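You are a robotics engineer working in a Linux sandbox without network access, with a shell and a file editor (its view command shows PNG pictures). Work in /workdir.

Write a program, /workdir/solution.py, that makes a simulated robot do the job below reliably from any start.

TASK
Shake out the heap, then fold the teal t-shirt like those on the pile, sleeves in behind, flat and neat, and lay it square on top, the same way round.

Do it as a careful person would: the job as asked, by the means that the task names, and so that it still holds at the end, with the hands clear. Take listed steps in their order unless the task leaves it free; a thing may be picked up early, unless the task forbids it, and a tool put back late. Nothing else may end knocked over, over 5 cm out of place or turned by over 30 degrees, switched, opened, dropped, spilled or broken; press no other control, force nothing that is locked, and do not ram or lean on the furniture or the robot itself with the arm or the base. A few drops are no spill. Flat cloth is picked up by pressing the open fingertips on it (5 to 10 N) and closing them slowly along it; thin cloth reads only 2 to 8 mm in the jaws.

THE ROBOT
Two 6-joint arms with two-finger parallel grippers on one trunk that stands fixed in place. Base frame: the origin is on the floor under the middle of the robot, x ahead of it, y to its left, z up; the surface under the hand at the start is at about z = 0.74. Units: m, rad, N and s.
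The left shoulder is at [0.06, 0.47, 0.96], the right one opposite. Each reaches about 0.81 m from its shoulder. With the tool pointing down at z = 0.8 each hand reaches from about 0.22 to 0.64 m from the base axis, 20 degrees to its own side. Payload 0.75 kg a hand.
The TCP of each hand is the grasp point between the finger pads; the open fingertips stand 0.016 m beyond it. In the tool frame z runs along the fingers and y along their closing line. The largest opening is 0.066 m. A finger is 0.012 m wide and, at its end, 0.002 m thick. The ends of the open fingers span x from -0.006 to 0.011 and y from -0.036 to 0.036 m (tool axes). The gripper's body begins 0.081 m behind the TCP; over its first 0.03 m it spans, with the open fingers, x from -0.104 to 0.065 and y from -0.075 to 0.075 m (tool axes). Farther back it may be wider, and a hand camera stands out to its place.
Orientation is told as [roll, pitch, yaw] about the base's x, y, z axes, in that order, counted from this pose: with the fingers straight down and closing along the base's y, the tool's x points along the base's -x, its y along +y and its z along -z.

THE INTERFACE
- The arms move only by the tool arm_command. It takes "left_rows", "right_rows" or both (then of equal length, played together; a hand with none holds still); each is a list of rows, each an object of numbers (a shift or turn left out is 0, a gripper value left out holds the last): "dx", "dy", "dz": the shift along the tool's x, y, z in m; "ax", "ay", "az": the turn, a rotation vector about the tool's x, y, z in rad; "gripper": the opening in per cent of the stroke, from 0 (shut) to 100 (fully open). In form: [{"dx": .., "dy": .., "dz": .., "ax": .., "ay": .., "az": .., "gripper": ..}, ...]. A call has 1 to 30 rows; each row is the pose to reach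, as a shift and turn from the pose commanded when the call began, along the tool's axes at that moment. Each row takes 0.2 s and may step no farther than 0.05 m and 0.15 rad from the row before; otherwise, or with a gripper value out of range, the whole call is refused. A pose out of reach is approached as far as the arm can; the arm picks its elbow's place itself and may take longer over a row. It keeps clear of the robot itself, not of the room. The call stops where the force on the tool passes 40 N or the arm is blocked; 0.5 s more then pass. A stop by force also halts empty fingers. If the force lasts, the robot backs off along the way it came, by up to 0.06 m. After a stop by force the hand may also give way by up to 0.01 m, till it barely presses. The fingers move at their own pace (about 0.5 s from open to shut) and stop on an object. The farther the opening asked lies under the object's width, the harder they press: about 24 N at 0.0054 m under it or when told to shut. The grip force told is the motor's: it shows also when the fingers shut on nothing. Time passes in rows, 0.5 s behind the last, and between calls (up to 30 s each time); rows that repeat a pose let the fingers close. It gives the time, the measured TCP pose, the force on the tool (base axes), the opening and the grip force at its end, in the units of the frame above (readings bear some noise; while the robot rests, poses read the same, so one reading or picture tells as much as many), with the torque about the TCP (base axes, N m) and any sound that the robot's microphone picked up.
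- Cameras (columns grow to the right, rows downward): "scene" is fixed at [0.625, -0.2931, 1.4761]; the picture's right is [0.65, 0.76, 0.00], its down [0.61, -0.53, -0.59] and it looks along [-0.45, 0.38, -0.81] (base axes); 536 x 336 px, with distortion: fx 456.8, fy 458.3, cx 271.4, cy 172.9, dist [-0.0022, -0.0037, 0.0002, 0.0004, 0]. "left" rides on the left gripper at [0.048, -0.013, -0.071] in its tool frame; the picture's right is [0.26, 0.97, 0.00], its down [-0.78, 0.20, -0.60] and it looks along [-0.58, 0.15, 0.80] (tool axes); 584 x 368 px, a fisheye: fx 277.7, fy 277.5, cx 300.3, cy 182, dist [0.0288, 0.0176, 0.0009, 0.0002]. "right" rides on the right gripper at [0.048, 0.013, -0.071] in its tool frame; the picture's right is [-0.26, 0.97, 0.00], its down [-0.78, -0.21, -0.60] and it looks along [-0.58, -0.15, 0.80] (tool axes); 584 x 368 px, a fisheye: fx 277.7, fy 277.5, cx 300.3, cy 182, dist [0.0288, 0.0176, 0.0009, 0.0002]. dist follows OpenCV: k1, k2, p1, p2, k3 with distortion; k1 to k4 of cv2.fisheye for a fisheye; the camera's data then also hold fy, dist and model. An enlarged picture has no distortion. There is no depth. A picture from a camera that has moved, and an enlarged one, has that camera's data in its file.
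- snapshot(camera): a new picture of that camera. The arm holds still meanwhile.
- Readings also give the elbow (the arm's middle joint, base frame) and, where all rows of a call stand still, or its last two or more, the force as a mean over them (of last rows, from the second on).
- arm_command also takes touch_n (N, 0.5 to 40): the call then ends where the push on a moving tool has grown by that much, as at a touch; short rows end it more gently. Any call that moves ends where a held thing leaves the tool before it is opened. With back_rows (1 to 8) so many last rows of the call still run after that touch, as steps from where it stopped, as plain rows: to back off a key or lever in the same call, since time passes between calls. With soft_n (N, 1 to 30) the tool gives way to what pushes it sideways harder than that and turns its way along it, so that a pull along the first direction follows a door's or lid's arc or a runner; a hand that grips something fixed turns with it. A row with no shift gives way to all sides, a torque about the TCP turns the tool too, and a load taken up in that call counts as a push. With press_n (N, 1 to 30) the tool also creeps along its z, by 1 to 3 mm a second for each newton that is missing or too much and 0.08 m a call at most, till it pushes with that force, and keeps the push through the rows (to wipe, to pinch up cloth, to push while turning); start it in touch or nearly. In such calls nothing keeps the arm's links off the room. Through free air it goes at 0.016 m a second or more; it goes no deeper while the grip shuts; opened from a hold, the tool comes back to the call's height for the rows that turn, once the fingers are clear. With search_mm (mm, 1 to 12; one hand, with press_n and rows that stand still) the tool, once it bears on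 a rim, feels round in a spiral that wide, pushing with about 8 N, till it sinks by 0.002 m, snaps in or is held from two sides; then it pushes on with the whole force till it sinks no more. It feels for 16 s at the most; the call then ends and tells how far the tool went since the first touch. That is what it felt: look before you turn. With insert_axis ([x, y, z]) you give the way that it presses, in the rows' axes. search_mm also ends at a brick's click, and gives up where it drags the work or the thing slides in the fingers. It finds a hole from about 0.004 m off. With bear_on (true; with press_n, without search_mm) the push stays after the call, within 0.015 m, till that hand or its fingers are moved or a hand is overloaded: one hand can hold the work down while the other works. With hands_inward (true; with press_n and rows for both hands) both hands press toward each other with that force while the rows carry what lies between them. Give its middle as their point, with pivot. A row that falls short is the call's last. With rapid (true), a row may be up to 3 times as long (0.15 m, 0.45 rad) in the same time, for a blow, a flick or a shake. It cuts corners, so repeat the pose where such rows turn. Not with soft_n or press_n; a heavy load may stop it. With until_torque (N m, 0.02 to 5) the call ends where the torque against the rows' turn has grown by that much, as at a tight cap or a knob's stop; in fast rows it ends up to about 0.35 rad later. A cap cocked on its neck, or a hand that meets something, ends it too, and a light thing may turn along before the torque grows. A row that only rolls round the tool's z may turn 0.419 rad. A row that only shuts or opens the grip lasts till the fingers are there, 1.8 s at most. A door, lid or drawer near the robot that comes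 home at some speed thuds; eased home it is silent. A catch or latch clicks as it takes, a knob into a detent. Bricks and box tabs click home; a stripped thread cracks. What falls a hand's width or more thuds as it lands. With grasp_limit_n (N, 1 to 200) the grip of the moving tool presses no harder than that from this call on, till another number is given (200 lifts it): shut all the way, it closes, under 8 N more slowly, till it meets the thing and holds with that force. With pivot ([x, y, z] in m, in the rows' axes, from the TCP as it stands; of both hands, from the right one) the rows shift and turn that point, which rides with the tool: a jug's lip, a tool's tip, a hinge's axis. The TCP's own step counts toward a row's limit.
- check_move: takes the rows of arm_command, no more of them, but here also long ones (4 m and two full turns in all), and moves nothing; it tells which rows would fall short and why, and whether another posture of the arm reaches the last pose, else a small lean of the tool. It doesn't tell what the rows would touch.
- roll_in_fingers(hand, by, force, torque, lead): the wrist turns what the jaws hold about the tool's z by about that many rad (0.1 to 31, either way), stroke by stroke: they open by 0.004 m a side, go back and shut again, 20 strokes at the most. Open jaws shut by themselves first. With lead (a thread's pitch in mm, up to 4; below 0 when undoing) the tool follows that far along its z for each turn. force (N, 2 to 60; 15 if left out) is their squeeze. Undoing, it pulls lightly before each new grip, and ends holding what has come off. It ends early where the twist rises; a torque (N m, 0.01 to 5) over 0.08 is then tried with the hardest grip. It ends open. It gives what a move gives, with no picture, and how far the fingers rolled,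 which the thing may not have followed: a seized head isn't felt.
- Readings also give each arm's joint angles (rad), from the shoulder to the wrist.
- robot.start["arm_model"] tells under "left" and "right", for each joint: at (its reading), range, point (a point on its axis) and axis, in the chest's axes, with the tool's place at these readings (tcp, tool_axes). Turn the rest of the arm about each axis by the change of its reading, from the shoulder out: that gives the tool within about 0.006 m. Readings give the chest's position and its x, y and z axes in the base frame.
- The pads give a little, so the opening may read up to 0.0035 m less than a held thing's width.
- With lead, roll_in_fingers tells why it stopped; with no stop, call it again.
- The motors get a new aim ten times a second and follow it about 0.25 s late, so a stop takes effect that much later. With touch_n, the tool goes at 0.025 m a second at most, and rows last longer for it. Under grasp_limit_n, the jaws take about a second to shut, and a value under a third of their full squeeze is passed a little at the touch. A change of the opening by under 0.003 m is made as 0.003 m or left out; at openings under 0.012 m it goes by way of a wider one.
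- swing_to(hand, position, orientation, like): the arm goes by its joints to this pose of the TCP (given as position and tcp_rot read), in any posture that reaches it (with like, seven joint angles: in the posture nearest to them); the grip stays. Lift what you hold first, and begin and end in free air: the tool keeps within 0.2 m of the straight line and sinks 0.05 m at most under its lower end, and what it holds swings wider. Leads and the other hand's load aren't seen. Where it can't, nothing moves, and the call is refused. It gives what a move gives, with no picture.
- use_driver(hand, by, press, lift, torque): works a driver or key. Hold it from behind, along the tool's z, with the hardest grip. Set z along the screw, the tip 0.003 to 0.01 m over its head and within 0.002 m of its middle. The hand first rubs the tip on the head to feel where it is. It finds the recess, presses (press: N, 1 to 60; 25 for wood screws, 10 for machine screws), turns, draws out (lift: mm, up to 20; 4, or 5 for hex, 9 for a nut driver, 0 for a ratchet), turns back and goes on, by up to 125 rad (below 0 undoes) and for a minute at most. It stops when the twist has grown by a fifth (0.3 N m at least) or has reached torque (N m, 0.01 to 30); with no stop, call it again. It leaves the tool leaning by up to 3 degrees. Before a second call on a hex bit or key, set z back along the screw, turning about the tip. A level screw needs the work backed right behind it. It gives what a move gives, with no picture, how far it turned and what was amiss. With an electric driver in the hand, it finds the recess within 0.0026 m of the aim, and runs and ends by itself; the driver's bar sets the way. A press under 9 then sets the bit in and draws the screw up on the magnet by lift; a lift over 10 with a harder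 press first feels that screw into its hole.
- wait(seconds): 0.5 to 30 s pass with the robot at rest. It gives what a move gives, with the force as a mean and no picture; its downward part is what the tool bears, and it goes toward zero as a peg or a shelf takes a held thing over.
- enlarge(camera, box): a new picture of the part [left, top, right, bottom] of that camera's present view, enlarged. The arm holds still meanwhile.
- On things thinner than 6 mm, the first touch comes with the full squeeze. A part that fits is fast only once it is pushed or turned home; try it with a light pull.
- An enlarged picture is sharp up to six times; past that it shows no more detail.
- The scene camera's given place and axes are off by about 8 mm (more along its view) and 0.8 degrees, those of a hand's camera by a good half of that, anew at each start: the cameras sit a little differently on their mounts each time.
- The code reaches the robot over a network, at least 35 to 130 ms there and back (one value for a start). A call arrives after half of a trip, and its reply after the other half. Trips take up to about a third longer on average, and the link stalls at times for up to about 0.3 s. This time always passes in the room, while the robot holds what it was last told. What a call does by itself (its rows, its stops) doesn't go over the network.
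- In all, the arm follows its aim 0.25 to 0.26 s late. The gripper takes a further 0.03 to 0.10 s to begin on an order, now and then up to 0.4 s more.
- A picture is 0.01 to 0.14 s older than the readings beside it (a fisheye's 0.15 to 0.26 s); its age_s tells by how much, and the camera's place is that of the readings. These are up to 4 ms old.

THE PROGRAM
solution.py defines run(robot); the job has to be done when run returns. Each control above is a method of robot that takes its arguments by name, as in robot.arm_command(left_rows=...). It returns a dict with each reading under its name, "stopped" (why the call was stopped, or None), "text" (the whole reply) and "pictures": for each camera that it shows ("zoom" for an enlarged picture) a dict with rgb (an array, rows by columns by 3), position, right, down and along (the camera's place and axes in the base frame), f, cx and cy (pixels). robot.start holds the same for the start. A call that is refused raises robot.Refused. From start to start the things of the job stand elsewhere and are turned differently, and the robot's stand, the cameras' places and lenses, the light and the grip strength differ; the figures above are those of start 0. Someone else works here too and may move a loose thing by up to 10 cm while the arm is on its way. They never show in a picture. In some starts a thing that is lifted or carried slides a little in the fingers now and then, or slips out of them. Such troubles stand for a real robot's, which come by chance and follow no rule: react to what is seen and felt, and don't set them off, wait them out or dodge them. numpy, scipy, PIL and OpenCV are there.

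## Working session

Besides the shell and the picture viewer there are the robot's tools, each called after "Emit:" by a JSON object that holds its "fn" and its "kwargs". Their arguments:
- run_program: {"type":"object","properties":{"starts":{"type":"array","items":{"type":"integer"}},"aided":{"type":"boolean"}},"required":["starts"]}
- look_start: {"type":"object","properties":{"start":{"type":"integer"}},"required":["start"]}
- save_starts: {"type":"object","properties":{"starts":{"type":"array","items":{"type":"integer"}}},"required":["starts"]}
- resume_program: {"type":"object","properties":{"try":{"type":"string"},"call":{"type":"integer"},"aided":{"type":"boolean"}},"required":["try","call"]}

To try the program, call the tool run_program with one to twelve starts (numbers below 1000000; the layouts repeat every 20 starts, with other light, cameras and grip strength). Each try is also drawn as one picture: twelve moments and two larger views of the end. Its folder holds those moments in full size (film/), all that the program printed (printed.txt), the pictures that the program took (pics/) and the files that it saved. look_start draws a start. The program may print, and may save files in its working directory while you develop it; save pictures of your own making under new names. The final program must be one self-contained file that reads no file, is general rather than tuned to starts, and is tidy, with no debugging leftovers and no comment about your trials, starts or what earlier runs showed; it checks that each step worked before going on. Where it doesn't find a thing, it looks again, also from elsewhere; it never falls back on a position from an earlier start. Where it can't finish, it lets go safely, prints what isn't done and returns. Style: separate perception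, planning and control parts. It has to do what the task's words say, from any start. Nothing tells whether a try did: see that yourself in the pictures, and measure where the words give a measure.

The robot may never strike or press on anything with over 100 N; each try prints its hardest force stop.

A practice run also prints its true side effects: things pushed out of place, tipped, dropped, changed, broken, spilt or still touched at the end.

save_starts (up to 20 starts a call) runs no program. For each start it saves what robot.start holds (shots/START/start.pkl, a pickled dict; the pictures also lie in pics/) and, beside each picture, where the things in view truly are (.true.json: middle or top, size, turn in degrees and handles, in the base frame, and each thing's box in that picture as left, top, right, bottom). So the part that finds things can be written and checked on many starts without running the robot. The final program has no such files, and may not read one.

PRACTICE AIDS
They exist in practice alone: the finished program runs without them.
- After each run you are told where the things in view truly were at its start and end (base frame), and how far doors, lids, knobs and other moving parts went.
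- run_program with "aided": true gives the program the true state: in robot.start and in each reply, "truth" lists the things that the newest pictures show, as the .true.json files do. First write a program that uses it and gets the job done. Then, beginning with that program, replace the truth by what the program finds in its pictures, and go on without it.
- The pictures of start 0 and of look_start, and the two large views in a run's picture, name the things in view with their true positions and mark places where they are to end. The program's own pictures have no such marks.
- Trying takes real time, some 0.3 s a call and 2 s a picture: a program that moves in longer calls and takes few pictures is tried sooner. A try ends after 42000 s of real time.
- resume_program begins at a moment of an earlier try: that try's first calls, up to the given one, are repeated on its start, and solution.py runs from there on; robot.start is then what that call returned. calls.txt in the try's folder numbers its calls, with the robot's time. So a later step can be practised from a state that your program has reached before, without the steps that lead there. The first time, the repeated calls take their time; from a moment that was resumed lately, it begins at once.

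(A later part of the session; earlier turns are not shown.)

```bash
cd /workdir && cat src/20_shirt.py
```

```text
# ======================================================================================
# Perception: the pile and the shirt
# ======================================================================================

TABLE = Grid((0.15, 0.95), (-0.68, 0.56), 0.002)
SIDES = (1, -1)  # left and right of a heading


class Frame:
    """A place on the table with a heading. Its coordinates run ahead and to the left."""

    def __init__(self, origin, angle):
        self.origin, self.angle = np.array(origin, float), float(wrap(angle))
        self.axes = np.array([direction(angle), normal(direction(angle))])

    def world(self, local):
        return self.origin + np.asarray(local, float) @ self.axes

    def local(self, world):
        return (np.asarray(world, float) - self.origin) @ self.axes.T


class Block(Frame):
    """A folded shirt or a pile of them, heading the way of its collar."""

    def __init__(self, origin, angle, length, width, height=0.0):
        super().__init__(origin, angle)
        self.length, self.width, self.height = length, width, height

    def corners(self, margin=0.0):
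        half = np.array([self.length, self.width]) / 2 + margin
        return self.world(half * [[1, 1], [1, -1], [-1, -1], [-1, 1]])

    def clearance(self, points):
        """How far the points lie outside the edges; negative inside."""
        beyond = np.abs(self.local(points)) - np.array([self.length, self.width]) / 2
        return np.linalg.norm(np.maximum(beyond, 0), axis=-1) + np.minimum(beyond.max(-1), 0)


def resample(polyline, step):
    run = np.append(0, np.cumsum(np.linalg.norm(np.diff(polyline, axis=0), axis=1)))
    return np.stack([np.interp(np.arange(0, run[-1], step), run, column) for column in polyline.T], 1)


def teal_cells(views, grid, height):
    """The cells that are teal in every view that sees them, on a level above the table."""
    teal, seen = np.ones(grid.shape, bool), np.zeros(grid.shape, bool)
    for view in views:
        colours, detail = view.plan(grid, height)
        teal &= is_teal(cv2.GaussianBlur(colours, (0, 0), 1)) | (detail <= 0)
        seen |= detail > 0
    return teal & seen


def regions(grid, cells, smallest=0.008):
    """The connected regions of some size, with their holes filled, the largest first."""
    solid = grid.morph(ndimage.binary_fill_holes(grid.morph(cells, cv2.MORPH_CLOSE, 0.002)), cv2.MORPH_OPEN, 0.005)
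    labels, count = ndimage.label(solid)
    found = [labels == label for label in range(1, count + 1)]
    return sorted((region for region in found if grid.area(region) > smallest), key=lambda r: -r.sum())


class Cloth:
    """A region of teal cloth with its outline, which runs anticlockwise, and its print."""

    STEP = 0.002

    def __init__(self, grid, region, teal):
        self.grid, self.region = grid, region
        self.area, self.centre = grid.area(region), grid.xy[region].mean(0)
        rough = ndimage.gaussian_filter1d(grid.outline(region), 0.002 / grid.step, axis=0, mode="wrap")
        if cv2.contourArea(rough.astype(np.float32), oriented=True) < 0:
            rough = rough[::-1]
        self.outline = resample(np.vstack([rough, rough[:1]]), self.STEP)
        self.depth = grid.step * (ndimage.distance_transform_edt(region) - ndimage.distance_transform_edt(~region))
        self.printed = grid.xy[grid.morph(~teal & (self.depth > 0.006), cv2.MORPH_OPEN, 0.003)]
        self.print_area = len(self.printed) * grid.step ** 2

    def extreme(self, way):
        return self.outline[np.argmax(self.outline @ way)]

    def farthest_from(self, point):
        return self.outline[np.argmax(np.linalg.norm(self.outline - point, axis=1))]

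    def edge_grip(self, point, inside=0.013, onward=0.0):
        """A place to pinch just inside the outline, so far on from where it passes nearest to the point."""
        index = np.argmin(np.linalg.norm(self.outline - point, axis=1)) + round(onward / self.STEP)
        return self.inset(self.outline[index % len(self.outline)], inside)

    def fit(self, pattern, start):
        """The frame near the start in which the pattern follows the outline best."""
        values = least_squares(lambda v: self.gaps(Frame(v[:2], v[2]), pattern), [*start.origin, start.angle],
                               loss="cauchy", f_scale=0.008, x_scale=[1, 1, 5], max_nfev=25).x
        return Frame(values[:2], values[2])

    def gaps(self, frame, points):
        return self.grid.sample(self.depth, frame.world(points))

    def tips(self):
        """The corners that stand out of the outline, the sharpest first."""
        disc = self.grid.disc(0.035).astype(np.float32)
        cover = cv2.filter2D(self.region.astype(np.float32), -1, disc / disc.sum(), borderType=cv2.BORDER_CONSTANT)
        share = self.grid.sample(cover, self.outline)
        found = np.flatnonzero((share == ndimage.minimum_filter1d(share, 41, mode="wrap")) & (share < 0.44))
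        return self.outline[found[np.argsort(share[found])]]

    def covers(self, polygon):
        """The share of the polygon that lies under the cloth."""
        within = self.grid.area(self.region & self.grid.fill(polygon))
        return within / cv2.contourArea(polygon.astype(np.float32))

    def inset(self, point, distance):
        """The point moved from the outline into the cloth around it."""
        cells = self.grid.xy[self.region]
        near = cells[np.linalg.norm(cells - point, axis=1) < 0.04]
        return point + distance * unit(near.mean(0) - point)

    def as_block(self, collar_way):
        """The rectangle that the outline follows, heading as near to collar_way as it can."""
        centre, _, degrees = cv2.minAreaRect(self.outline.astype(np.float32) * 1000)
        angle = heading(collar_way) + wrap(np.radians(degrees) - heading(collar_way), np.pi / 2)
        start = [*np.array(centre) / 1000, angle, *np.ptp(Frame((0, 0), angle).local(self.outline), axis=0)]
        fit = least_squares(lambda v: Block(v[:2], *v[2:]).clearance(self.outline), start,
                            loss="cauchy", f_scale=0.005).x
        peaks = Frame(fit[:2], fit[2]).local(self.outline)[:, 0].max() - fit[3] / 2
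        return Block(fit[:2] + direction(fit[2]) * peaks / 2, fit[2], fit[3] + peaks, fit[4])

    def edges(self, frame, start, end):
        """How far to the left of the frame's axis its two edges lie between two places along it."""
        ahead, left = frame.local(self.grid.xy[self.region]).T
        slices = [left[np.abs(ahead - place) < 0.003] for place in np.linspace(start, end, 5)]
        slices = [part for part in slices if len(part)] or [np.zeros(1)]
        return {side: side * float(np.median([np.max(side * part) for part in slices])) for side in SIDES}


def height_of(views, point):
    """The height above the table at which two views agree on the markings about the point."""
    grid = Grid(point[0] + np.array([-0.05, 0.05]), point[1] + np.array([-0.05, 0.05]), 0.002)
    heights = np.arange(0.0, 0.13, 0.002)
    return float(heights[np.argmax([
        cv2.matchTemplate(*(view.plan(grid, height)[0] for view in views[:2]), cv2.TM_CCOEFF_NORMED)[0, 0]
        for height in heights])])


def find_pile(views, known=None):
    """The pile of folded shirts where it lies free, else None; with known, the one like it."""
    teal = teal_cells(views, TABLE, known.height if known else 0.03)
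    found = []
    for region in regions(TABLE, teal, 0.02):
        cloth = Cloth(TABLE, region, teal)
        if cloth.print_area < 0.0008:
            continue
        pile = cloth.as_block(cloth.centre - cloth.printed.mean(0))
        misfit = np.percentile(np.abs(pile.clearance(cloth.outline)), 70)
        if known is None and misfit < 0.01:
            pile.height = height_of(views, cloth.printed.mean(0))
            found.append((misfit, pile))
        elif misfit < 0.01 and max(abs(pile.length - known.length), abs(pile.width - known.width)) < 0.015:
            pile.height = known.height
            found.append((np.linalg.norm(pile.origin - known.origin), pile))
    score, pile = min(found, key=lambda item: item[0], default=(np.inf, None))
    return pile if score < 0.15 else None


def find_cloth(views, grid, height, pile=None):
    """The largest region of teal cloth, beside the pile if that is given, or None."""
    teal = teal_cells(views, grid, height)
    found = regions(grid, teal & ~grid.fill(pile.corners(0.015)) if pile else teal)
    return Cloth(grid, found[0], teal) if found else None


# The flat shirt, from the middle between the collar's peaks: ahead is where the collar points.
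NECKLINE = np.array([[-0.008, 0.0], [-0.007, 0.025], [-0.003, 0.044], [0.0, 0.052], [-0.016, 0.064]])
SHOULDER = np.array([[-0.016, 0.064], [-0.046, 0.132]])
ARMHOLE = np.array([[-0.052, 0.132], [-0.085, 0.128], [-0.122, 0.131], [-0.157, 0.142]])
BACK_COLLAR = np.array([[-0.022, 0.0], [-0.021, 0.025], [-0.017, 0.045]])
FRONT_COLLAR = np.array([[-0.062, 0.0], [-0.058, 0.022], [-0.047, 0.042], [-0.03, 0.055]])
SIDE = np.array([[-0.22, 0.158], [-0.42, 0.155]])
HEM = np.array([[-0.43, 0.0], [-0.43, 0.135]])
CUFF = np.array([[-0.113, 0.234], [-0.191, 0.181]])
SLEEVE = np.vstack([[-0.075, 0.175], CUFF, [-0.175, 0.165]])
CHEST = np.array([-0.16, 0.0])


def on_side(part, side):
    return np.asarray(part) * [1, side]


def both_sides(part, step):
    return np.vstack([resample(on_side(part, side), step) for side in SIDES])


class Stitching:
    """How much each spot of the cloth looks like a seam, for each way that it may run."""

    WAYS = 12

    def __init__(self, views, cloth):
        self.grid = cloth.grid
        inner = (cloth.depth > 0.003).astype(np.float32)
        rows, columns = self.grid.step * np.mgrid[-22:23, -22:23]
        strength = np.zeros((self.WAYS, *self.grid.shape), np.float32)
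        for view in views:
            colours, detail = view.plan(self.grid, 0.005)
            valid = inner * cv2.erode((is_teal(colours) & (detail > 0)).astype(np.uint8), np.ones((5, 5), np.uint8))
            if valid.sum() < 1000:
                continue
            shade = np.log(colours[..., 1:].sum(-1, dtype=np.float32) + 8)
            mean = cv2.GaussianBlur(shade * valid, (0, 0), 2.5) / (cv2.GaussianBlur(valid, (0, 0), 2.5) + 1e-3)
            relief = np.clip(shade - mean, -0.05, 0.05) * valid
            waves = []
            for way in map(direction, np.arange(self.WAYS) * np.pi / self.WAYS):
                along, across = rows * way[0] + columns * way[1], columns * way[0] - rows * way[1]
                kernel = np.exp(-(along / 0.011) ** 2 - (across / 0.006) ** 2 + 2j * np.pi * across / 0.0055)
                waves.append(np.hypot(*(cv2.filter2D(relief, -1, part) for part in (kernel.real, kernel.imag))))
            strength = np.maximum(strength, waves / np.median(np.array(waves)[:, valid > 0]))
        self.seam = np.array([cv2.dilate(np.clip((s - 3) / 3, 0, 1), self.grid.disc(0.005)) for s in strength])

    def along(self, curves):
        """The share of each curve (its points along the last axis but one) that follows a seam."""
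        steps = np.gradient(curves, axis=-2)
        ways = np.round(np.arctan2(steps[..., 1], steps[..., 0]) * self.WAYS / np.pi).astype(int) % self.WAYS
        cells = np.clip(np.round(self.grid.cells(curves)).astype(int), 0, np.array(self.grid.shape) - 1)
        return self.seam[ways, cells[..., 0], cells[..., 1]].mean(-1)


def fit_pattern(pattern, pieces):
    """Lays the pattern on each piece: a function that carries other points along, turns, misfits."""
    model, data = pattern @ [1, 1j], pieces @ [1, 1j]
    middle, middles = model.mean(), data.mean(1, keepdims=True)
    turns = np.exp(1j * np.angle((data - middles) @ np.conj(model - middle)))[:, None]

    def carry(points):
        moved = middles + turns * (points @ [1, 1j] - middle)
        return np.stack([moved.real, moved.imag], -1)

    return carry, np.angle(turns[:, 0]), np.sqrt(np.mean(np.sum((carry(pattern) - pieces) ** 2, -1), 1))


class Yoke(Frame):
    """The stretch of the outline that looks most like the collar between both shoulders."""

    def __init__(self, cloth, stitching):
        outline, count = cloth.outline, len(cloth.outline)
        half = resample(np.vstack([NECKLINE, SHOULDER[1:]]), cloth.STEP)

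        def fit(indices):
            pattern = half[np.abs(indices)] * np.stack([np.ones(len(indices)), np.sign(indices)], 1)
            return fit_pattern(pattern, outline[(np.arange(count)[:, None] + indices) % count])

        carry, angles, misfit = fit(np.arange(-40, 41))
        back, front = (np.mean([stitching.along(carry(resample(on_side(collar, side), 0.004))) for side in SIDES], 0)
                       for collar in (BACK_COLLAR, FRONT_COLLAR))
        terms = {"neck": np.clip(1.5 - misfit / 0.004, -1, 1), "collar": np.maximum(back, front)}
        for side in SIDES:
            carry_side, side_angles, side_misfit = fit(side * np.arange(34, len(half)))
            armhole = resample(on_side(ARMHOLE, side), 0.004)
            terms["armhole", side] = np.max([stitching.along(carry_side(armhole + [0, shift] + np.outer(
                armhole[:, 0] - armhole[0, 0], [0, slant]))) for shift in (-0.016, -0.008, 0, 0.008)
                for slant in (-0.3, -0.15, 0, 0.15, 0.3)], 0)
            terms["shoulder", side] = -np.clip((wrap(side_angles - angles) / 0.7) ** 2
                                               + (side_misfit / 0.008) ** 2, 0, 0.7)
        scores = sum(terms.values())
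        best = int(np.argmax(scores))
        super().__init__(carry(np.zeros((1, 2)))[best, 0], angles[best])
        self.score, self.scores, self.terms = float(scores[best]), scores, {k: v[best] for k, v in terms.items()}
        self.front_collar, self.back_collar = front[best], back[best]
        self.shoulders = [cloth.edge_grip(outline[(best + side * 68) % count]) for side in SIDES]


class Flat(Frame):
    """The flat shirt's pattern laid over the cloth, and how well each of its edges is met."""

    PARTS = {"shoulders": np.vstack([NECKLINE, SHOULDER[1:]]), "sides": SIDE, "hem": HEM}

    def __init__(self, cloth, stitching, headings):
        parts = {name: both_sides(part, 0.01) for name, part in self.PARTS.items()}
        pattern = np.vstack(list(parts.values()))

        def seams(frame):
            return np.mean([max(stitching.along(frame.world(resample(on_side(ARMHOLE, side), 0.004) + [0, shift]))
                                for shift in (-0.016, -0.008, 0, 0.008, 0.016)) for side in SIDES])

        fits = [cloth.fit(pattern, Frame(cloth.centre + 0.21 * direction(angle), angle)) for angle in headings]
        best = max(fits, key=lambda f: np.mean(1 / (1 + (cloth.gaps(f, pattern) / 0.01) ** 2)) + 0.3 * seams(f))
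        super().__init__(best.origin, best.angle)
        self.met = {name: float(np.mean(np.abs(cloth.gaps(best, points)) < 0.015)) for name, points in parts.items()}
        self.seams = float(seams(best))
        corners = [cloth.extreme(self.axes.T @ [-1, side]) for side in SIDES]
        self.hem_width = float(np.linalg.norm(corners[0] - corners[1]))
        self.hem = [corner + self.axes.T @ [0.012, -0.015 * side] for corner, side in zip(corners, SIDES)]
        self.shoulders = [cloth.edge_grip(self.world([-0.04, 0.124 * side])) for side in SIDES]


def find_hem(cloth, stitching):
    """The two corners with a straight, stitched edge of the hem's length between them, or None."""
    def likeness(corners):
        line, across = np.linspace(*corners, 50)[5:-5], normal(unit(corners[1] - corners[0]))
        straight = np.mean(np.abs(cloth.grid.sample(cloth.depth, line)) < 0.02)
        stitched = max(stitching.along(line + shift * across) for shift in np.arange(-0.018, 0.019, 0.004))
        return straight + stitched - ((np.linalg.norm(corners[1] - corners[0]) - 0.3) / 0.08) ** 2

    best = max(itertools.combinations(cloth.tips(), 2), key=likeness, default=None)
    find_hem.score = best and likeness(best)
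    return [cloth.edge_grip(corner, 0.016) for corner in best] if best and likeness(best) > 0.3 else None


def follow_side(cloth, frame, side):
    """The flat shirt's frame as its unfolded side now shows it."""
    return cloth.fit(np.vstack([resample(on_side(part, side), 0.01) for part in Flat.PARTS.values()]), frame)


def follow_collar(cloth, frame):
    """The flat shirt's frame, turned about the hem to where the peaks of the collar now lie."""
    ahead, left = frame.local(cloth.outline).T
    middle = np.mean([cloth.outline[np.argmax(np.where(np.abs(left - 0.052 * side) < 0.022, ahead, -1))]
                      for side in SIDES], 0)
    if np.linalg.norm(middle - frame.origin) > 0.025:
        return frame
    return Frame(middle, heading(middle - frame.world(HEM[0])))


class Shirt:
    """What one look tells of the unfolded shirt; laid_to is where its collar was laid to point, if it was."""

    def __init__(self, views, cloth, laid_to=None):
        stitching = Stitching(views, cloth)
        as_laid = laid_to is not None and cloth.area > 0.092
        self.cloth, self.yoke = cloth, Yoke(cloth, stitching)
        self.flat = Flat(cloth, stitching, [laid_to] if as_laid else np.arange(12) * np.pi / 6)
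        self.lies_flat = as_laid or (cloth.area > 0.105 and self.flat.met["sides"] > 0.7 and self.flat.seams > 0.3)
        self.shows_hem = self.lies_flat and 0.19 < self.flat.hem_width < 0.33
        self.shows_yoke = cloth.area > 0.055 and self.yoke.score > 1.75
        self.frame = self.flat if self.lies_flat else self.yoke
        on_chest = np.sum(np.linalg.norm(cloth.printed - self.frame.world(CHEST), axis=1) < 0.07)
        self.face_up = on_chest * cloth.grid.step ** 2 > 0.0012 or (
            not self.lies_flat and self.yoke.front_collar > self.yoke.back_collar)

    def hem_is_straight(self):
        return self.shows_hem and self.flat.hem_width > 0.255 and min(self.flat.met["hem"], self.flat.met["sides"]) > 0.85

    def is_smooth(self, edges=0.85, shoulders=0.7):
        """Whether it lies face down with its collar out, its edges in place and no sleeve on its back."""
        met, yoke = self.flat.met, self.yoke
        flipped = any(self.sleeve_out(side) < 0.03 and yoke.terms["armhole", side] < 0.4 for side in SIDES)
        return (self.shows_hem and not self.face_up and self.flat.hem_width > 0.245 and not flipped
                and self.shows_yoke and np.linalg.norm(yoke.origin - self.flat.origin) < 0.035
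                and min(met["sides"], met["hem"]) > edges and met["shoulders"] > shoulders)

    def sleeve_out(self, side):
        """The share of the sleeve's place that it fills."""
        return self.cloth.covers(self.flat.world(on_side(SLEEVE, side)))


class Packet(Block):
    """The folded shirt as it shows from above."""

    def __init__(self, cloth, collar_way):
        block = cloth.as_block(collar_way)
        super().__init__(block.origin, block.angle, block.length, block.width)
        self.cloth = cloth
        self.fill = cloth.area / (self.length * self.width)
        self.sticks_out = float(self.clearance(cloth.outline).max())
        self.print_offset = abs(self.local(cloth.printed.mean(0))[1]) if cloth.print_area > 0.001 else np.inf

    def overhang(self, pile):
        """How far its edges lie from those of the pile, at the most."""
        return float(np.abs(pile.local(self.corners()) - pile.local(pile.corners())).max())
```

```bash
cd /workdir && cat src/40_control.py; cat dev/hook.py; cat dev/b.sh; cat dev/harness.py 2>/dev/null | head -80
```

```text
# ======================================================================================
# Control
# ======================================================================================

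FRICTION_LAG = np.array([0.0034, 0.0107, 0.0075, 0.002, 0.001, 0.006])
STROKE = 0.066


class Arm:
    """What is known of one arm: its calibration, its readings and its last command."""

    def __init__(self, hand):
        self.hand = hand
        self.linkage = LINKAGE[hand]
        self.offsets = np.zeros(6)  # true joint angles less the readings
        self.mount = np.zeros(6)  # turn and shift of the camera on its mount
        self.lag = np.zeros(6)  # how far the joints trail their aim
        self.joints = self.width = self.force = None
        self.command = None  # the commanded pose, in the terms of the readings
        self.sure = False  # whether the command is known rather than guessed
        self.goal = None  # the true pose that the command stands for

    def read(self, reply):
        self.joints = np.array(reply[self.hand + "_joint angles"])[Linkage.JOINTS]
        self.width = reply[self.hand + "_width"]
        self.force = np.array(reply[self.hand + "_wrist_force"])

    def pose(self):
        return self.linkage.forward(self.joints + self.offsets)

    def tip(self):
        return self.pose()[0]

    def guess_command(self):
        self.command = self.linkage.forward(self.joints - self.linkage.sag(self.joints) + self.lag)
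        self.goal = self.pose()

    def commands_for(self, poses):
        """Commands that take the true fingertips through the poses, allowing for sag and friction."""
        previous, commands = self.linkage.inverse(*self.goal), []
        for pose in poses:
            q = self.linkage.inverse(*pose)
            self.lag = np.clip(self.lag + q - previous, -FRICTION_LAG, FRICTION_LAG)
            previous = q
            commands.append(self.linkage.forward(q - self.offsets - self.linkage.sag(q) + self.lag))
        return commands


def step_between(a, b):
    """Shift of the TCP and turn from the pose a to the pose b, along the axes of a."""
    shift = b[0] - a[0] - TIP * (b[1][:, 2] - a[1][:, 2])
    return a[1].T @ shift, rot_vector(a[1].T @ b[1])


def row_between(a, b):
    return dict(zip(("dx", "dy", "dz", "ax", "ay", "az"), map(float, np.concatenate(step_between(a, b)))))


def pose_between(a, b, share):
    return a[0] + share * (b[0] - a[0]), a[1] @ rot_about(share * step_between(a, b)[1])


def sample_paths(arms, paths, speed, turn_rate):
    """Poses, one a row, that lead the fingertips of the hands through their waypoints in step.

    A waypoint is (fingertip position, tool axes); axes of None keep those before.
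    """
    fine = {}
    for hand, waypoints in paths.items():
        tip, axes = arms[hand].goal
        fine[hand] = [(tip, axes)]
        for next_tip, next_axes in waypoints:
            next_axes = axes if next_axes is None else next_axes
            turn = rot_vector(axes.T @ next_axes)
            for share in np.linspace(0, 1, 13 if len(waypoints) < 6 else 5)[1:]:
                point = tip + share * (next_tip - tip)
                fine[hand].append((point, LINKAGE[hand].lean_to_reach(point, axes @ rot_about(turn * share))))
            tip, axes = np.asarray(next_tip, float), next_axes
    cost = np.max([[max(np.linalg.norm(b[0] - a[0]) / speed,
                        np.linalg.norm(rot_vector(a[1].T @ b[1])) / turn_rate)
                    for a, b in zip(poses, poses[1:])] for poses in fine.values()], axis=0)
    clock = np.append(0, np.cumsum(cost + 1e-9))
    count = max(1, int(np.ceil(clock[-1] / 0.2)))
    places = np.interp(np.arange(1, count + 1) / count * clock[-1], clock, np.arange(len(clock)))
    spans = np.minimum(places.astype(int), len(clock) - 2)
    return {hand: [pose_between(poses[i], poses[i + 1], place - i) for i, place in zip(spans, places)]
            for hand, poses in fine.items()}


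class Body:
    """Moves the hands in true base coordinates."""

    def __init__(self, robot):
        self.robot = robot
        self.arms = {hand: Arm(hand) for hand in HANDS}
        self.read(robot.start)
        for arm in self.arms.values():
            arm.guess_command()

    def read(self, reply):
        for arm in self.arms.values():
            arm.read(reply)

    def send(self, rows, **options):
        """Plays rows; tells whether they ran to their end."""
        try:
            reply = self.robot.arm_command(**{hand + "_rows": r for hand, r in rows.items()}, **options)
        except self.robot.Refused as refusal:
            raise Trouble("a move was refused") from refusal
        self.read(reply)
        whole = not reply["stopped"] and "as far as the arm can" not in reply["text"]
        exact = whole and "press_n" not in options
        for hand in rows:
            arm = self.arms[hand]
            if not (exact and arm.sure):
                arm.guess_command()
            arm.sure = exact and (arm.sure or arm.tip()[2] > TABLE_Z + 0.015)
        return whole

    def play(self, poses, opening=None, rapid=False):
        """Takes the hands through the poses, one a row; a step too long for a row is split."""
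        waiting = {hand: self.arms[hand].commands_for(path) for hand, path in poses.items()}
        longest = np.array([0.049, 0.147]) * (3 if rapid else 1)
        while any(waiting.values()):
            rows = {hand: [] for hand in poses}
            origins = {hand: self.arms[hand].command for hand in poses}
            for _ in range(30):
                if not any(waiting.values()):
                    break
                parts = int(np.ceil(1e-6 + max(
                    np.max(np.linalg.norm(step_between(self.arms[hand].command, queue[0]), axis=1) / longest)
                    for hand, queue in waiting.items())))
                for hand, queue in waiting.items():
                    arm = self.arms[hand]
                    arm.command = queue.pop(0) if parts == 1 else pose_between(arm.command, queue[0], 1 / parts)
                    rows[hand].append(row_between(origins[hand], arm.command))
            for hand in poses:
                self.arms[hand].goal = poses[hand][-1]
                if opening and hand in opening:
                    rows[hand][0]["gripper"] = 100 * opening[hand] / STROKE
            if not self.send(rows, **({"rapid": True} if rapid else {})):
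                raise Trouble("an arm was stopped on its way")

    def move(self, paths, speed=0.2, opening=None, rest=0):
        """Leads the fingertips through waypoints, both hands in step, and rests for some rows."""
        rapid = speed > 0.22
        poses = sample_paths(self.arms, paths, speed, 1.9 if rapid else 0.64)
        self.play({hand: path + [path[-1]] * rest for hand, path in poses.items()}, opening, rapid)

    def travel(self, goals, opening=None, rest=0):
        """Brisk move of empty hands, each by its joints to one pose, never lower than its ends."""
        paths = {}
        for hand, (tip, axes) in goals.items():
            linkage, start = LINKAGE[hand], self.arms[hand].goal
            ends = linkage.inverse(*start), linkage.inverse(tip, linkage.lean_to_reach(tip, axes))
            paths[hand] = [linkage.forward(q) for q in np.linspace(*ends, 9)[1:]]
            for point, _ in paths[hand]:
                point[2] = max(point[2], min(tip[2], start[0][2]))
        self.move(paths, 0.5, opening, rest)

    def grip(self, hands, width, **options):
        self.send({hand: [{"gripper": 100 * width / STROKE}] for hand in hands}, **options)

    def play_gripping(self, poses, widths):
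        """Takes the hands through a few close poses, one a row, each with its own opening."""
        rows = {}
        for hand, path in poses.items():
            arm = self.arms[hand]
            commands = arm.commands_for(path)
            rows[hand] = [dict(row_between(arm.command, command), gripper=100 * width / STROKE)
                          for command, width in zip(commands, widths)]
            arm.command, arm.goal = commands[-1], path[-1]
        self.send(rows)

    def bend_elbows(self):
        """Swings back an arm whose elbow has passed through the straight."""
        for hand, arm in self.arms.items():
            if arm.joints[2] < 0.35:
                tip, axes = parked(hand)
                with contextlib.suppress(self.robot.Refused):
                    self.read(self.robot.swing_to(
                        hand=hand, position=(tip + TIP * UP).tolist(), orientation=[0.0, 0.0, 0.0],
                        like=np.insert(arm.linkage.inverse(tip, axes), 2, 0.0).tolist()))
                arm.sure = False
                arm.guess_command()

    def picture(self, hand, box=None):
        arm = self.arms[hand]
        if box:
            view = View(hand, arm.joints, self.robot.enlarge(camera=hand, box=box)["pictures"]["zoom"])
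        else:
            view = View(hand, arm.joints, self.robot.snapshot(camera=hand)["pictures"][hand])
        view.place(arm.offsets, arm.mount)
        return view


# ---- development hooks ----
import resource
JOB=[None]
def _wrap(cls,name,before=None,after=None):
    f=getattr(cls,name)
    def g(self,*a,**k):
        if before: before(self,*a,**k)
        o=f(self,*a,**k)
        if after: after(self,o,*a,**k)
        return o
    setattr(cls,name,g)
def R(): return JOB[0].body.robot
def r3(x): return np.round(np.array(x,float),3).tolist()
def save_state():
    j=JOB[0]; r=j.body.robot
    pickle.dump({'arms':{h:{k:v for k,v in a.__dict__.items() if k!='linkage'} for h,a in j.body.arms.items()},'clear':j.eyes.clear,'pile':j.eyes.pile and j.eyes.pile.__dict__,
        'job':{k:(v.__dict__ if k=='last' and v else v) for k,v in j.__dict__.items() if k not in('body','eyes','hands')},'keep':{k:v for k,v in KEEP.items() if k!='F'}},open(f'state_{r.n}.pkl','wb'))
KEEP={}
def load_job(robot,run,n):
    d=pickle.load(open(f'/workdir/runs/{run}/state_{n}.pkl','rb')); j=Job.__new__(Job); b=j.body=Body.__new__(Body); b.robot=Rec(robot,n); b.arms={h:Arm(h) for h in HANDS}
    for h in HANDS: b.arms[h].__dict__.update(d['arms'][h])
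    j.eyes,j.hands=Eyes(b),Hands(b); j.eyes.clear=d['clear']; j.eyes.pile=Block.__new__(Block); j.eyes.pile.__dict__.update(d['pile']); j.__dict__.update(d['job']); KEEP.update(d['keep']); JOB[0]=j
    if j.__dict__.get('last'): l=Lay.__new__(Lay); l.__dict__.update(j.last); j.last=l
    return j
def _closeup(self,o,views,outline,height,pile=None):
    r=R(); V,c=o; t=r.shirt() or {}; p=self.pile
    pickle.dump(([v.__dict__ for v in V],list(r.things.values()),dict(wide=[v.__dict__ for v in views],outline=outline,height=height,pile=p.__dict__,on_pile=pile is None)),open(f'views_{r.n:03d}.pkl','wb'))
    r.note('LOOK',r.n,'area',c and round(c.area,4),'pile',r3([*p.origin,np.degrees(p.angle),p.length,p.width,p.height]),'truth',[t.get(k) for k in('lies_open','top_z','neck')],[(x['centre'][:2],x['yaw']) for k,x in r.things.items() if k.startswith('folded')],'rss',resource.getrusage(0).ru_maxrss//1024)
    save_state()
_wrap(Eyes,'close_up',after=_closeup)
_wrap(Eyes,'calibrate',after=lambda s,o:R().note('CAL',o,[r3(a.offsets) for a in s.body.arms.values()]))
_wrap(Shirt,'__init__',after=lambda s,o,*a:JOB[0] and R().note('SHIRT flat',s.lies_flat,'hem',s.shows_hem,'yoke',s.shows_yoke,'up',s.face_up,'smooth',s.is_smooth(),'sleeves',r3([s.sleeve_out(k) for k in SIDES]),'score',round(s.yoke.score,2),r3(list(s.yoke.terms.values())),r3(s.yoke.origin),'met',r3(list(s.flat.met.values())),round(s.flat.seams,2),round(s.flat.hem_width,3),r3([*s.flat.origin,s.flat.angle])))
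_wrap(Strip,'__init__',after=lambda s,o,*a:JOB[0] and R().note('STRIP',{k:r3(list(v.values())) for k,v in s.edges.items()},r3(list(s.widths.values())),round(s.length,3)))
_wrap(Hands,'take',before=lambda s,l,m:R().note('LAY',l.hold,{h:r3(p) for h,p in l.points.items()},r3([l.first_angle,l.angle,l.lead,*l.centre]),r3([g[0] for g in l.grips.values()])))
_wrap(Hands,'lay_out',after=lambda s,o,l:R().note('span',round(l.span,3)))
_wrap(Hands,'take_tip',before=lambda s,p,m:R().note('HANG',r3(p)))
_wrap(Hands,'lead',before=lambda s,L,m:R().note('STROKE',*[(l.hand,r3(l.start),r3(l.end),max(h for _,h in l.waypoints)) for l in L]))
_wrap(Packet,'__init__',after=lambda s,o,*a:JOB[0] and R().note('PACKET',r3([*s.origin,np.degrees(s.angle),s.length,s.width]),'fill',r3(s.fill),'out',r3(s.sticks_out),'print',r3(s.print_offset),'overhang',r3(s.overhang(JOB[0].eyes.pile))))
_wrap(Hands,'halve',before=lambda s,l,m:R().note('HALVE',l.half))
_wrap(Hands,'clamp',before=lambda s,c:R().note('CLAMP',r3([c.toward['right'],c.hang]),[r3(c.held[h]) for h in HANDS],c.in_reach()))
_wrap(Hands,'push',before=lambda s,p:R().note('PUSH',p.hand,r3(p.axes[:,2]),r3(p.start),r3(p.end),r3(p.shift)))
_wrap(Hands,'pinch',after=lambda s,o,g,*a:R().note('pinched',[(r3(s.body.arms[h].tip()),r3(s.body.arms[h].force),s.body.arms[h].width) for h in g]))
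_wrap(Hands,'let_go',before=lambda s:R().note('TROUBLE',traceback.format_exc().strip().split('\n')[-1]))
_wrap(Job,'__init__',after=lambda s,o,r:JOB.__setitem__(0,s))
_wrap(Hands,'clamp',after=lambda s,o,c:R().note('clamped',o,[a.width for a in s.body.arms.values()]))
_wrap(Job,'fold_sides',before=lambda s,sh:KEEP.update(flat=(sh.flat.origin,sh.flat.angle)))
class OutOfTime(Exception): pass
LIMIT=[55*60]
def _limit(s,*a):
    if time.time()-R().t0>LIMIT[0]: raise OutOfTime()
_wrap(Job,'open_further',before=_limit)
def vary(n): pass
_run=run
def run(robot):
    r=Rec(robot); vary(int(os.getcwd().split('start')[-1].split('_')[0]))
    try: _run(r)
    except OutOfTime: r.note('OUT OF TIME')
    except Exception: r.note('CRASH',traceback.format_exc()); raise
    r.note('END',r.clock,list(r.things.values()))
#!/bin/bash
cd /workdir; cat src/[0-9]*.py dev/harness.py dev/hook.py $1 > solution.py; python3 -m py_compile solution.py && echo built


# ---- development harness ----
import os, pickle, time, json, traceback
np.set_printoptions(precision=3, suppress=True, linewidth=200)
class Rec:
    def __init__(s, robot, n0=0):
        s._r=robot; s.start=robot.start; s.Refused=robot.Refused; s.n=n0; s.f=open('log.txt','w'); s.clock=0; s.t0=time.time(); s.truth=robot.start.get('truth'); s.pf=open('log.pkl','wb'); s.things={}
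    def __getattr__(s,name):
        def f(**k):
            t=time.time(); o=getattr(s._r,name)(**k); s.n+=1; s.clock=o.get('clock',s.clock)
            if o.get('truth'):
                s.truth=o['truth']; s.things.update({x['name']+(str(x['centre'][2]>0.76) if x['name'].startswith('folded') else ''):x for x in s.truth if 'shirt' in x['name']})
            hs=[h for h in HANDS if h+'_rows' in k]
            line=f"{s.n} {name} t={s.clock} real={time.time()-t:.0f} "+' '.join(f"{a}={v}" for a,v in k.items() if 'rows' not in a)+(f" STOP={o['stopped']}" if o.get('stopped') else '')
            for h in hs: line+=f" | {h[0]} n={len(k[h+'_rows'])} {o[h+'_position']} F={o[h+'_wrist_force']} w={o[h+'_width']}"
            extra=[l for l in o['text'].split('\n') if not l.startswith(('clock','left_','right_','chest','left joints','right joints','taken'))]
            s.f.write(line+' '+' ; '.join(extra)+'\n'); s.f.flush()
            pickle.dump((s.n,name,k,{a:v for a,v in o.items() if a not in('pictures','text')}),s.pf); s.pf.flush()
            return o
        return f
    def note(s,*a): s.f.write('  # '+' '.join(str(x) for x in a)+'\n'); s.f.flush()
    def shirt(s):
        return s.things.get('teal t-shirt')
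def checkpoint(obj,body):
    r=body.robot; body.robot=None
    pickle.dump({'arms':{h:{k:v for k,v in a.__dict__.items() if k!='linkage'} for h,a in body.arms.items()},'obj':obj,'tip':True},open(f'state_{r.n}.pkl','wb')); body.robot=r; r.note('checkpoint',r.n)
def restore(robot,run,n):
    d=pickle.load(open(f'/workdir/runs/{run}/state_{n}.pkl','rb')); body=Body.__new__(Body); body.robot=Rec(robot,n); body.arms={h:Arm(h) for h in HANDS}
    for h in HANDS: body.arms[h].__dict__.update(d['arms'][h])
    if not d.get('tip'):
        for a in body.arms.values(): a.command,a.goal=[(p+TIP*R[:,2],R) for p,R in (a.command,a.goal)]
    return body,d['obj']
DG=Grid((0.14,0.94),(-0.68,0.52),0.002)
def mosaic(views,grid=DG,height=0.004):
    acc=0;w=0
    for v in views:
        c,d=v.plan(grid,height); d=(d/300)**4; acc=acc+c*d[...,None]; w=w+d
    return (acc/np.maximum(w,1e-9)[...,None]).astype(np.uint8)
def draw(rgb,grid=DG,pts=(),lines=(),text=''):
    im=np.ascontiguousarray(rgb[...,::-1])
    for x in np.arange(-1,1.2,0.1):
        r,c=np.round(grid.cells([x,x])).astype(int)
        if 0<=r<im.shape[0]: im[r,::8]=255; cv2.putText(im,'%.1f'%x,(0,r),0,0.35,(0,255,255))
        if 0<=c<im.shape[1]: im[::8,c]=255; cv2.putText(im,'%.1f'%x,(c,10),0,0.35,(0,255,255))
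    for L,col in lines: cv2.polylines(im,[np.round(grid.cells(np.array(L)[:,:2])[:,::-1]).astype(np.int32)],True,col,1)
    for p,col in pts: cv2.circle(im,tuple(int(v) for v in grid.cells(np.array(p[:2]))[::-1]),4,col,1 if col!=(0,0,255) else 2)
    cv2.putText(im,text,(25,im.shape[0]-8),0,0.5,(255,255,255)); return im
def truth_pts(r):
    t=r.shirt()
    return [] if not t else [(p,c) for p,c in zip(t['own_corners']+[t['neck']],[(0,255,0),(0,255,0),(255,0,255),(255,0,255),(0,255,255)])]
def save_views(r,views,tag,**k):
    pickle.dump(([v.__dict__ for v in views],r.truth),open(f'views_{r.n:03d}_{tag}.pkl','wb'))
    cv2.imwrite(f'top_{r.n:03d}_{tag}.jpg',draw(mosaic(views),pts=truth_pts(r)+k.get('pts',[]),lines=k.get('lines',()),text=f'{r.n} {tag}'))
def load_views(path):
    D=pickle.load(open(path,'rb')); return mk_views(D[0]),D[1]
def mk_views(L):
    out=[]
    for d in L: v=View.__new__(View); v.__dict__.update(d); out.append(v)
    return out
def load_look(path):
    L,t,x=pickle.load(open(path,'rb')); V=mk_views(L); p=Block.__new__(Block); p.__dict__.update(x['pile']); lo,hi=x['outline'].min(0)-0.025,x['outline'].max(0)+0.025
    c=find_cloth(V,Grid((lo[0],hi[0]),(lo[1],hi[1]),0.001),x['height'],None if x['on_pile'] else p); x['wide']=mk_views(x['wide'])
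    return V,c,p,next((a for a in t if a['name']=='teal t-shirt'),None),x
def enhance(rgb,s=12,k=5):
    g=np.log(rgb[...,1].astype(np.float32)+rgb[...,2]+8); m=is_teal(rgb).astype(np.float32)
    mean=cv2.GaussianBlur(g*m,(0,0),s)/(cv2.GaussianBlur(m,(0,0),s)+1e-3)
    e=np.clip(128+255*k*(g-mean)*0.5,0,255).astype(np.uint8)
    return np.where(m[...,None]>0,e[...,None],rgb)
```

```bash
cd /workdir && ls runs | tail -30 | tr '\n' ' '; grep -n -B3 TROUBLE runs/036_start21/log.txt | cut -c1-330 | head -20; grep -h "span" runs/036_start*/log.txt | awk '{print $3}' | sort -n | tr '\n' ' '; tail -1 runs/047_start22/log.txt | cut -c1-1500
```

```text
035_start3 035_start4 035_start5 035_start6 035_start7 035_start8 035_start9 036_start12 036_start13 036_start14 036_start15 036_start16 036_start17 036_start18 036_start19 036_start20 036_start21 036_start22 036_start23 037_start22 038_start22 039_start22 040_start22 041_start22 042_start22 043_start22 044_start22 045_start22 046_start22 047_start22 256-209 arm_command t=331.7 real=19 touch_n=4 STOP=stopped in row 3 (right hand): the force on the tool changed by as much as was asked; the commanded pose now lies on the row's line, as far along as the tool got | l n=4 [0.3414, 0.0716, 1.215] F=[-0.9, 0.6, -3.4] w=0.0039 | r n=4 [0.4887, -0.1785, 1.2159] F=[-2.2, 1.7, -1.9] w=
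257-210 arm_command t=333.9 real=16 rapid=True | l n=8 [0.3438, 0.0677, 1.21] F=[-1.5, 1.9, -3.2] w=0.0039 | r n=8 [0.4927, -0.1774, 1.205] F=[-5.1, -0.1, -3.1] w=0.0024 
258-211 arm_command t=336.4 real=24 rapid=True | l n=17 [0.2507, -0.2548, 1.1221] F=[0.2, 3.2, -1.1] w=0.004 | r n=17 [0.5015, -0.3164, 1.1182] F=[-3.0, -0.2, -2.2] w=0.0024 left hand out of reach, approached as far as the arm can: row 8 (row 8: the arm is stretched; short by 0.023 m and 0.035 rad)
259:  # TROUBLE <run_path>.Trouble: an arm was stopped on its way
0.244 0.245 0.247 0.25 0.251 0.253 0.254 0.256 0.256 0.257 0.257 0.261 0.261 0.262 0.268 0.269 0.27 0.271 0.271 0.276 0.277 0.279 0.286 0.295 0.308 0.312 0.395 0.442 0.482 0.486 0.49 0.497 0.499 0.499 0.501 0.502 0.505 0.508 0.513 0.513 0.514 0.514 0.518 0.522 0.529 0.531   # END 392.2 [([0.466, 0.257, 0.799], None), ([0.474, 0.252, 0.771], -106.0), ([0.485, 0.247, 0.75], -106.0)]
```

```bash
cd /workdir && cat src/10_kin.py | sed -n 1,153p; cat /tmp/fl.py
```

```text
import contextlib
import itertools

import cv2
import numpy as np
from scipy import ndimage
from scipy.optimize import least_squares
from scipy.spatial.transform import Rotation

TABLE_Z = 0.74
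HANDS = ("left", "right")


class Trouble(Exception):
    """A step did not work out."""


# ======================================================================================
# Geometry and kinematics
# ======================================================================================

TOOL_DOWN = np.diag([-1.0, 1.0, -1.0])
TIP = 0.016  # the fingertips stand this far beyond the TCP
UP = np.array([0.0, 0.0, 1.0])


def unit(v):
    v = np.asarray(v, float)
    return v / max(np.linalg.norm(v), 1e-12)


def heading(v):
    return float(np.arctan2(v[1], v[0]))


def direction(angle):
    return np.array([np.cos(angle), np.sin(angle)])


def normal(v):
    """The plane vector v turned a quarter turn to the left."""
    return np.array([-v[1], v[0]])


def wrap(angle, period=2 * np.pi):
    return (angle + period / 2) % period - period / 2


def above(xy, height):
    return np.array([xy[0], xy[1], TABLE_Z + height])


def rot_y(a):
    c, s = np.cos(a), np.sin(a)
    return np.array([[c, 0, s], [0, 1, 0], [-s, 0, c]])


def rot_z(a):
    c, s = np.cos(a), np.sin(a)
    return np.array([[c, -s, 0], [s, c, 0], [0, 0, 1]])


def rot_about(vector):
    return cv2.Rodrigues(np.asarray(vector, float))[0]


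def rot_vector(matrix):
    return Rotation.from_matrix(matrix).as_rotvec()


def tool_axes(yaw, lean=0.0):
    """Fingers down, leaning toward the heading yaw, closing level and across it."""
    return rot_z(yaw) @ rot_y(-lean) @ TOOL_DOWN


class Linkage:
    """Kinematics of one arm. A pose is the place of the fingertips and the tool axes."""

    UPPER, CRANK, FOREARM, HAND = 0.3, 0.06, 0.3, 0.1997 + TIP
    JOINTS = [0, 1, 3, 4, 5, 6]  # the readings that belong to real joints
    LOW = np.array([-2.9, -1.7, 0.5, -2.6, 0.12, -2.95])
    HIGH = np.array([2.9, 1.19, 3.0, 2.6, 2.08, 2.95])

    def __init__(self, hand):
        self.sense = -1.0 if hand == "left" else 1.0
        self.shoulder = np.array([0.06, -0.47 * self.sense, 0.96])

    def frames(self, q):
        """Elbow, wrist, fingertips and tool axes at the joint angles q."""
        upper = rot_z(self.sense * q[0]) @ rot_y(q[1])
        elbow = self.shoulder + upper @ [self.CRANK, 0, self.UPPER]
        fore = upper @ rot_y(q[2])
        wrist = elbow + fore[:, 2] * self.FOREARM
        axes = fore @ rot_z(self.sense * q[3]) @ rot_y(q[4]) @ rot_z(self.sense * q[5])
        return elbow, wrist, wrist + axes[:, 2] * self.HAND, axes

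    def forward(self, q):
        return self.frames(q)[2:]

    def inverse(self, position, axes):
        w = position - axes[:, 2] * self.HAND - self.shoulder
        upper, crank = np.hypot(self.UPPER, self.CRANK), np.arctan2(self.CRANK, self.UPPER)
        cosine = (w @ w - upper ** 2 - self.FOREARM ** 2) / (2 * upper * self.FOREARM)
        bend = np.arccos(np.clip(cosine, -1, 1))
        rise = np.arctan2(np.hypot(w[0], w[1]), w[2]) - np.arctan2(
            self.FOREARM * np.sin(bend), upper + self.FOREARM * np.cos(bend))
        yaw = heading(w)
        m = (rot_z(yaw) @ rot_y(rise + bend)).T @ axes
        return np.array([self.sense * yaw, rise - crank, bend + crank,
                         self.sense * np.arctan2(m[1, 2], m[0, 2]),
                         np.arccos(np.clip(m[2, 2], -1, 1)),
                         self.sense * np.arctan2(m[2, 1], -m[2, 0])])

    def reaches(self, position, axes):
        q = self.inverse(position, axes)
        return bool(np.all(q > self.LOW) and np.all(q < self.HIGH))

    def lean_to_reach(self, position, axes):
        """The tool axes, leaned away from the shoulder just as far as the position needs."""
        least_bend = self.LOW[2] + np.interp(position[2] - TABLE_Z, [0.1, 0.3], [0.0, 0.35])

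        def stretched(candidate):
            q = self.inverse(position, candidate)
            return q[2] < least_bend or q[1] > self.HIGH[1] or q[4] > self.HIGH[4]

        if not stretched(axes):
            return axes
        outward = unit(position - self.shoulder)
        turn = unit(np.cross(axes[:, 2], outward)) * np.arccos(axes[:, 2] @ outward)
        low, high = 0.0, next((share for share in np.arange(0.1, 0.95, 0.1)
                               if not stretched(rot_about(turn * share) @ axes)), 0.7)
        for _ in range(8):
            middle = (low + high) / 2
            low, high = (middle, high) if stretched(rot_about(turn * middle) @ axes) else (low, middle)
        return rot_about(turn * high) @ axes

    def give(self, point):
        """How far the fingertips at this point of the table yield to each newton from below."""
        return 0.0042 * float(np.sum((point - self.shoulder[:2]) ** 2))

    def sag(self, q):
        """How far the soft shoulder and elbow yield to the weight of the arm."""
        elbow, wrist, tip, _ = self.frames(q)
        outward = np.append(direction(self.sense * q[0]), 0)
        levers = np.array([(self.shoulder + elbow) / 2, (elbow + wrist) / 2,
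                           wrist + 0.417 * (tip - wrist)]) @ outward
        weights = np.array([7.8, 5.9, 7.4])
        at_shoulder = weights @ (levers - self.shoulder @ outward)
        at_elbow = weights[1:] @ (levers[1:] - elbow @ outward)
        return np.array([0, 0.0034 * at_shoulder, 0.0022 * at_elbow, 0, 0, 0])


LINKAGE = {hand: Linkage(hand) for hand in HANDS}
exec(open('/workdir/dev/ld.py').read())
import re
I=[]
for s in (12,13,15,16,19,20,22,23):
    d=f'/workdir/runs/036_start{s}'; F=sorted(glob.glob(d+'/views_*.pkl')); row=[]
    for k,f in enumerate(F[-4:-1]):
        V,c,p,t,x=load_look(f); G=Grid((0.22,0.72),(-0.22,0.14),0.0015)
        im=mosaic(V,G,0.008 if k<2 else 0.02); im=(255*(im/255.)**0.8).astype(np.uint8)
        if k==2:
            pk=Packet(c,np.array([1,0.])); L=pk.local(np.array(t['corners'])[:,:2])
            print(s,'true',L.round(3).tolist(),'widths',[round(e[1]-e[-1],3) for e in (c.edges(pk,a,a+0.01) for a in (-0.105,-0.08,-0.04,0,0.04,0.07))],t['top_z'],[pk.local(q[:2]).round(3).tolist() for q in t['own_corners'][:2]])
        if k: row.append(draw(im,G,text=str(s)))
    I.append(np.hstack(row))
while len(I)%3: I.append(I[0]*0)
cv2.imwrite('/workdir/m.png',np.vstack([np.hstack(I[i:i+3]) for i in range(0,len(I),3)]))
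```

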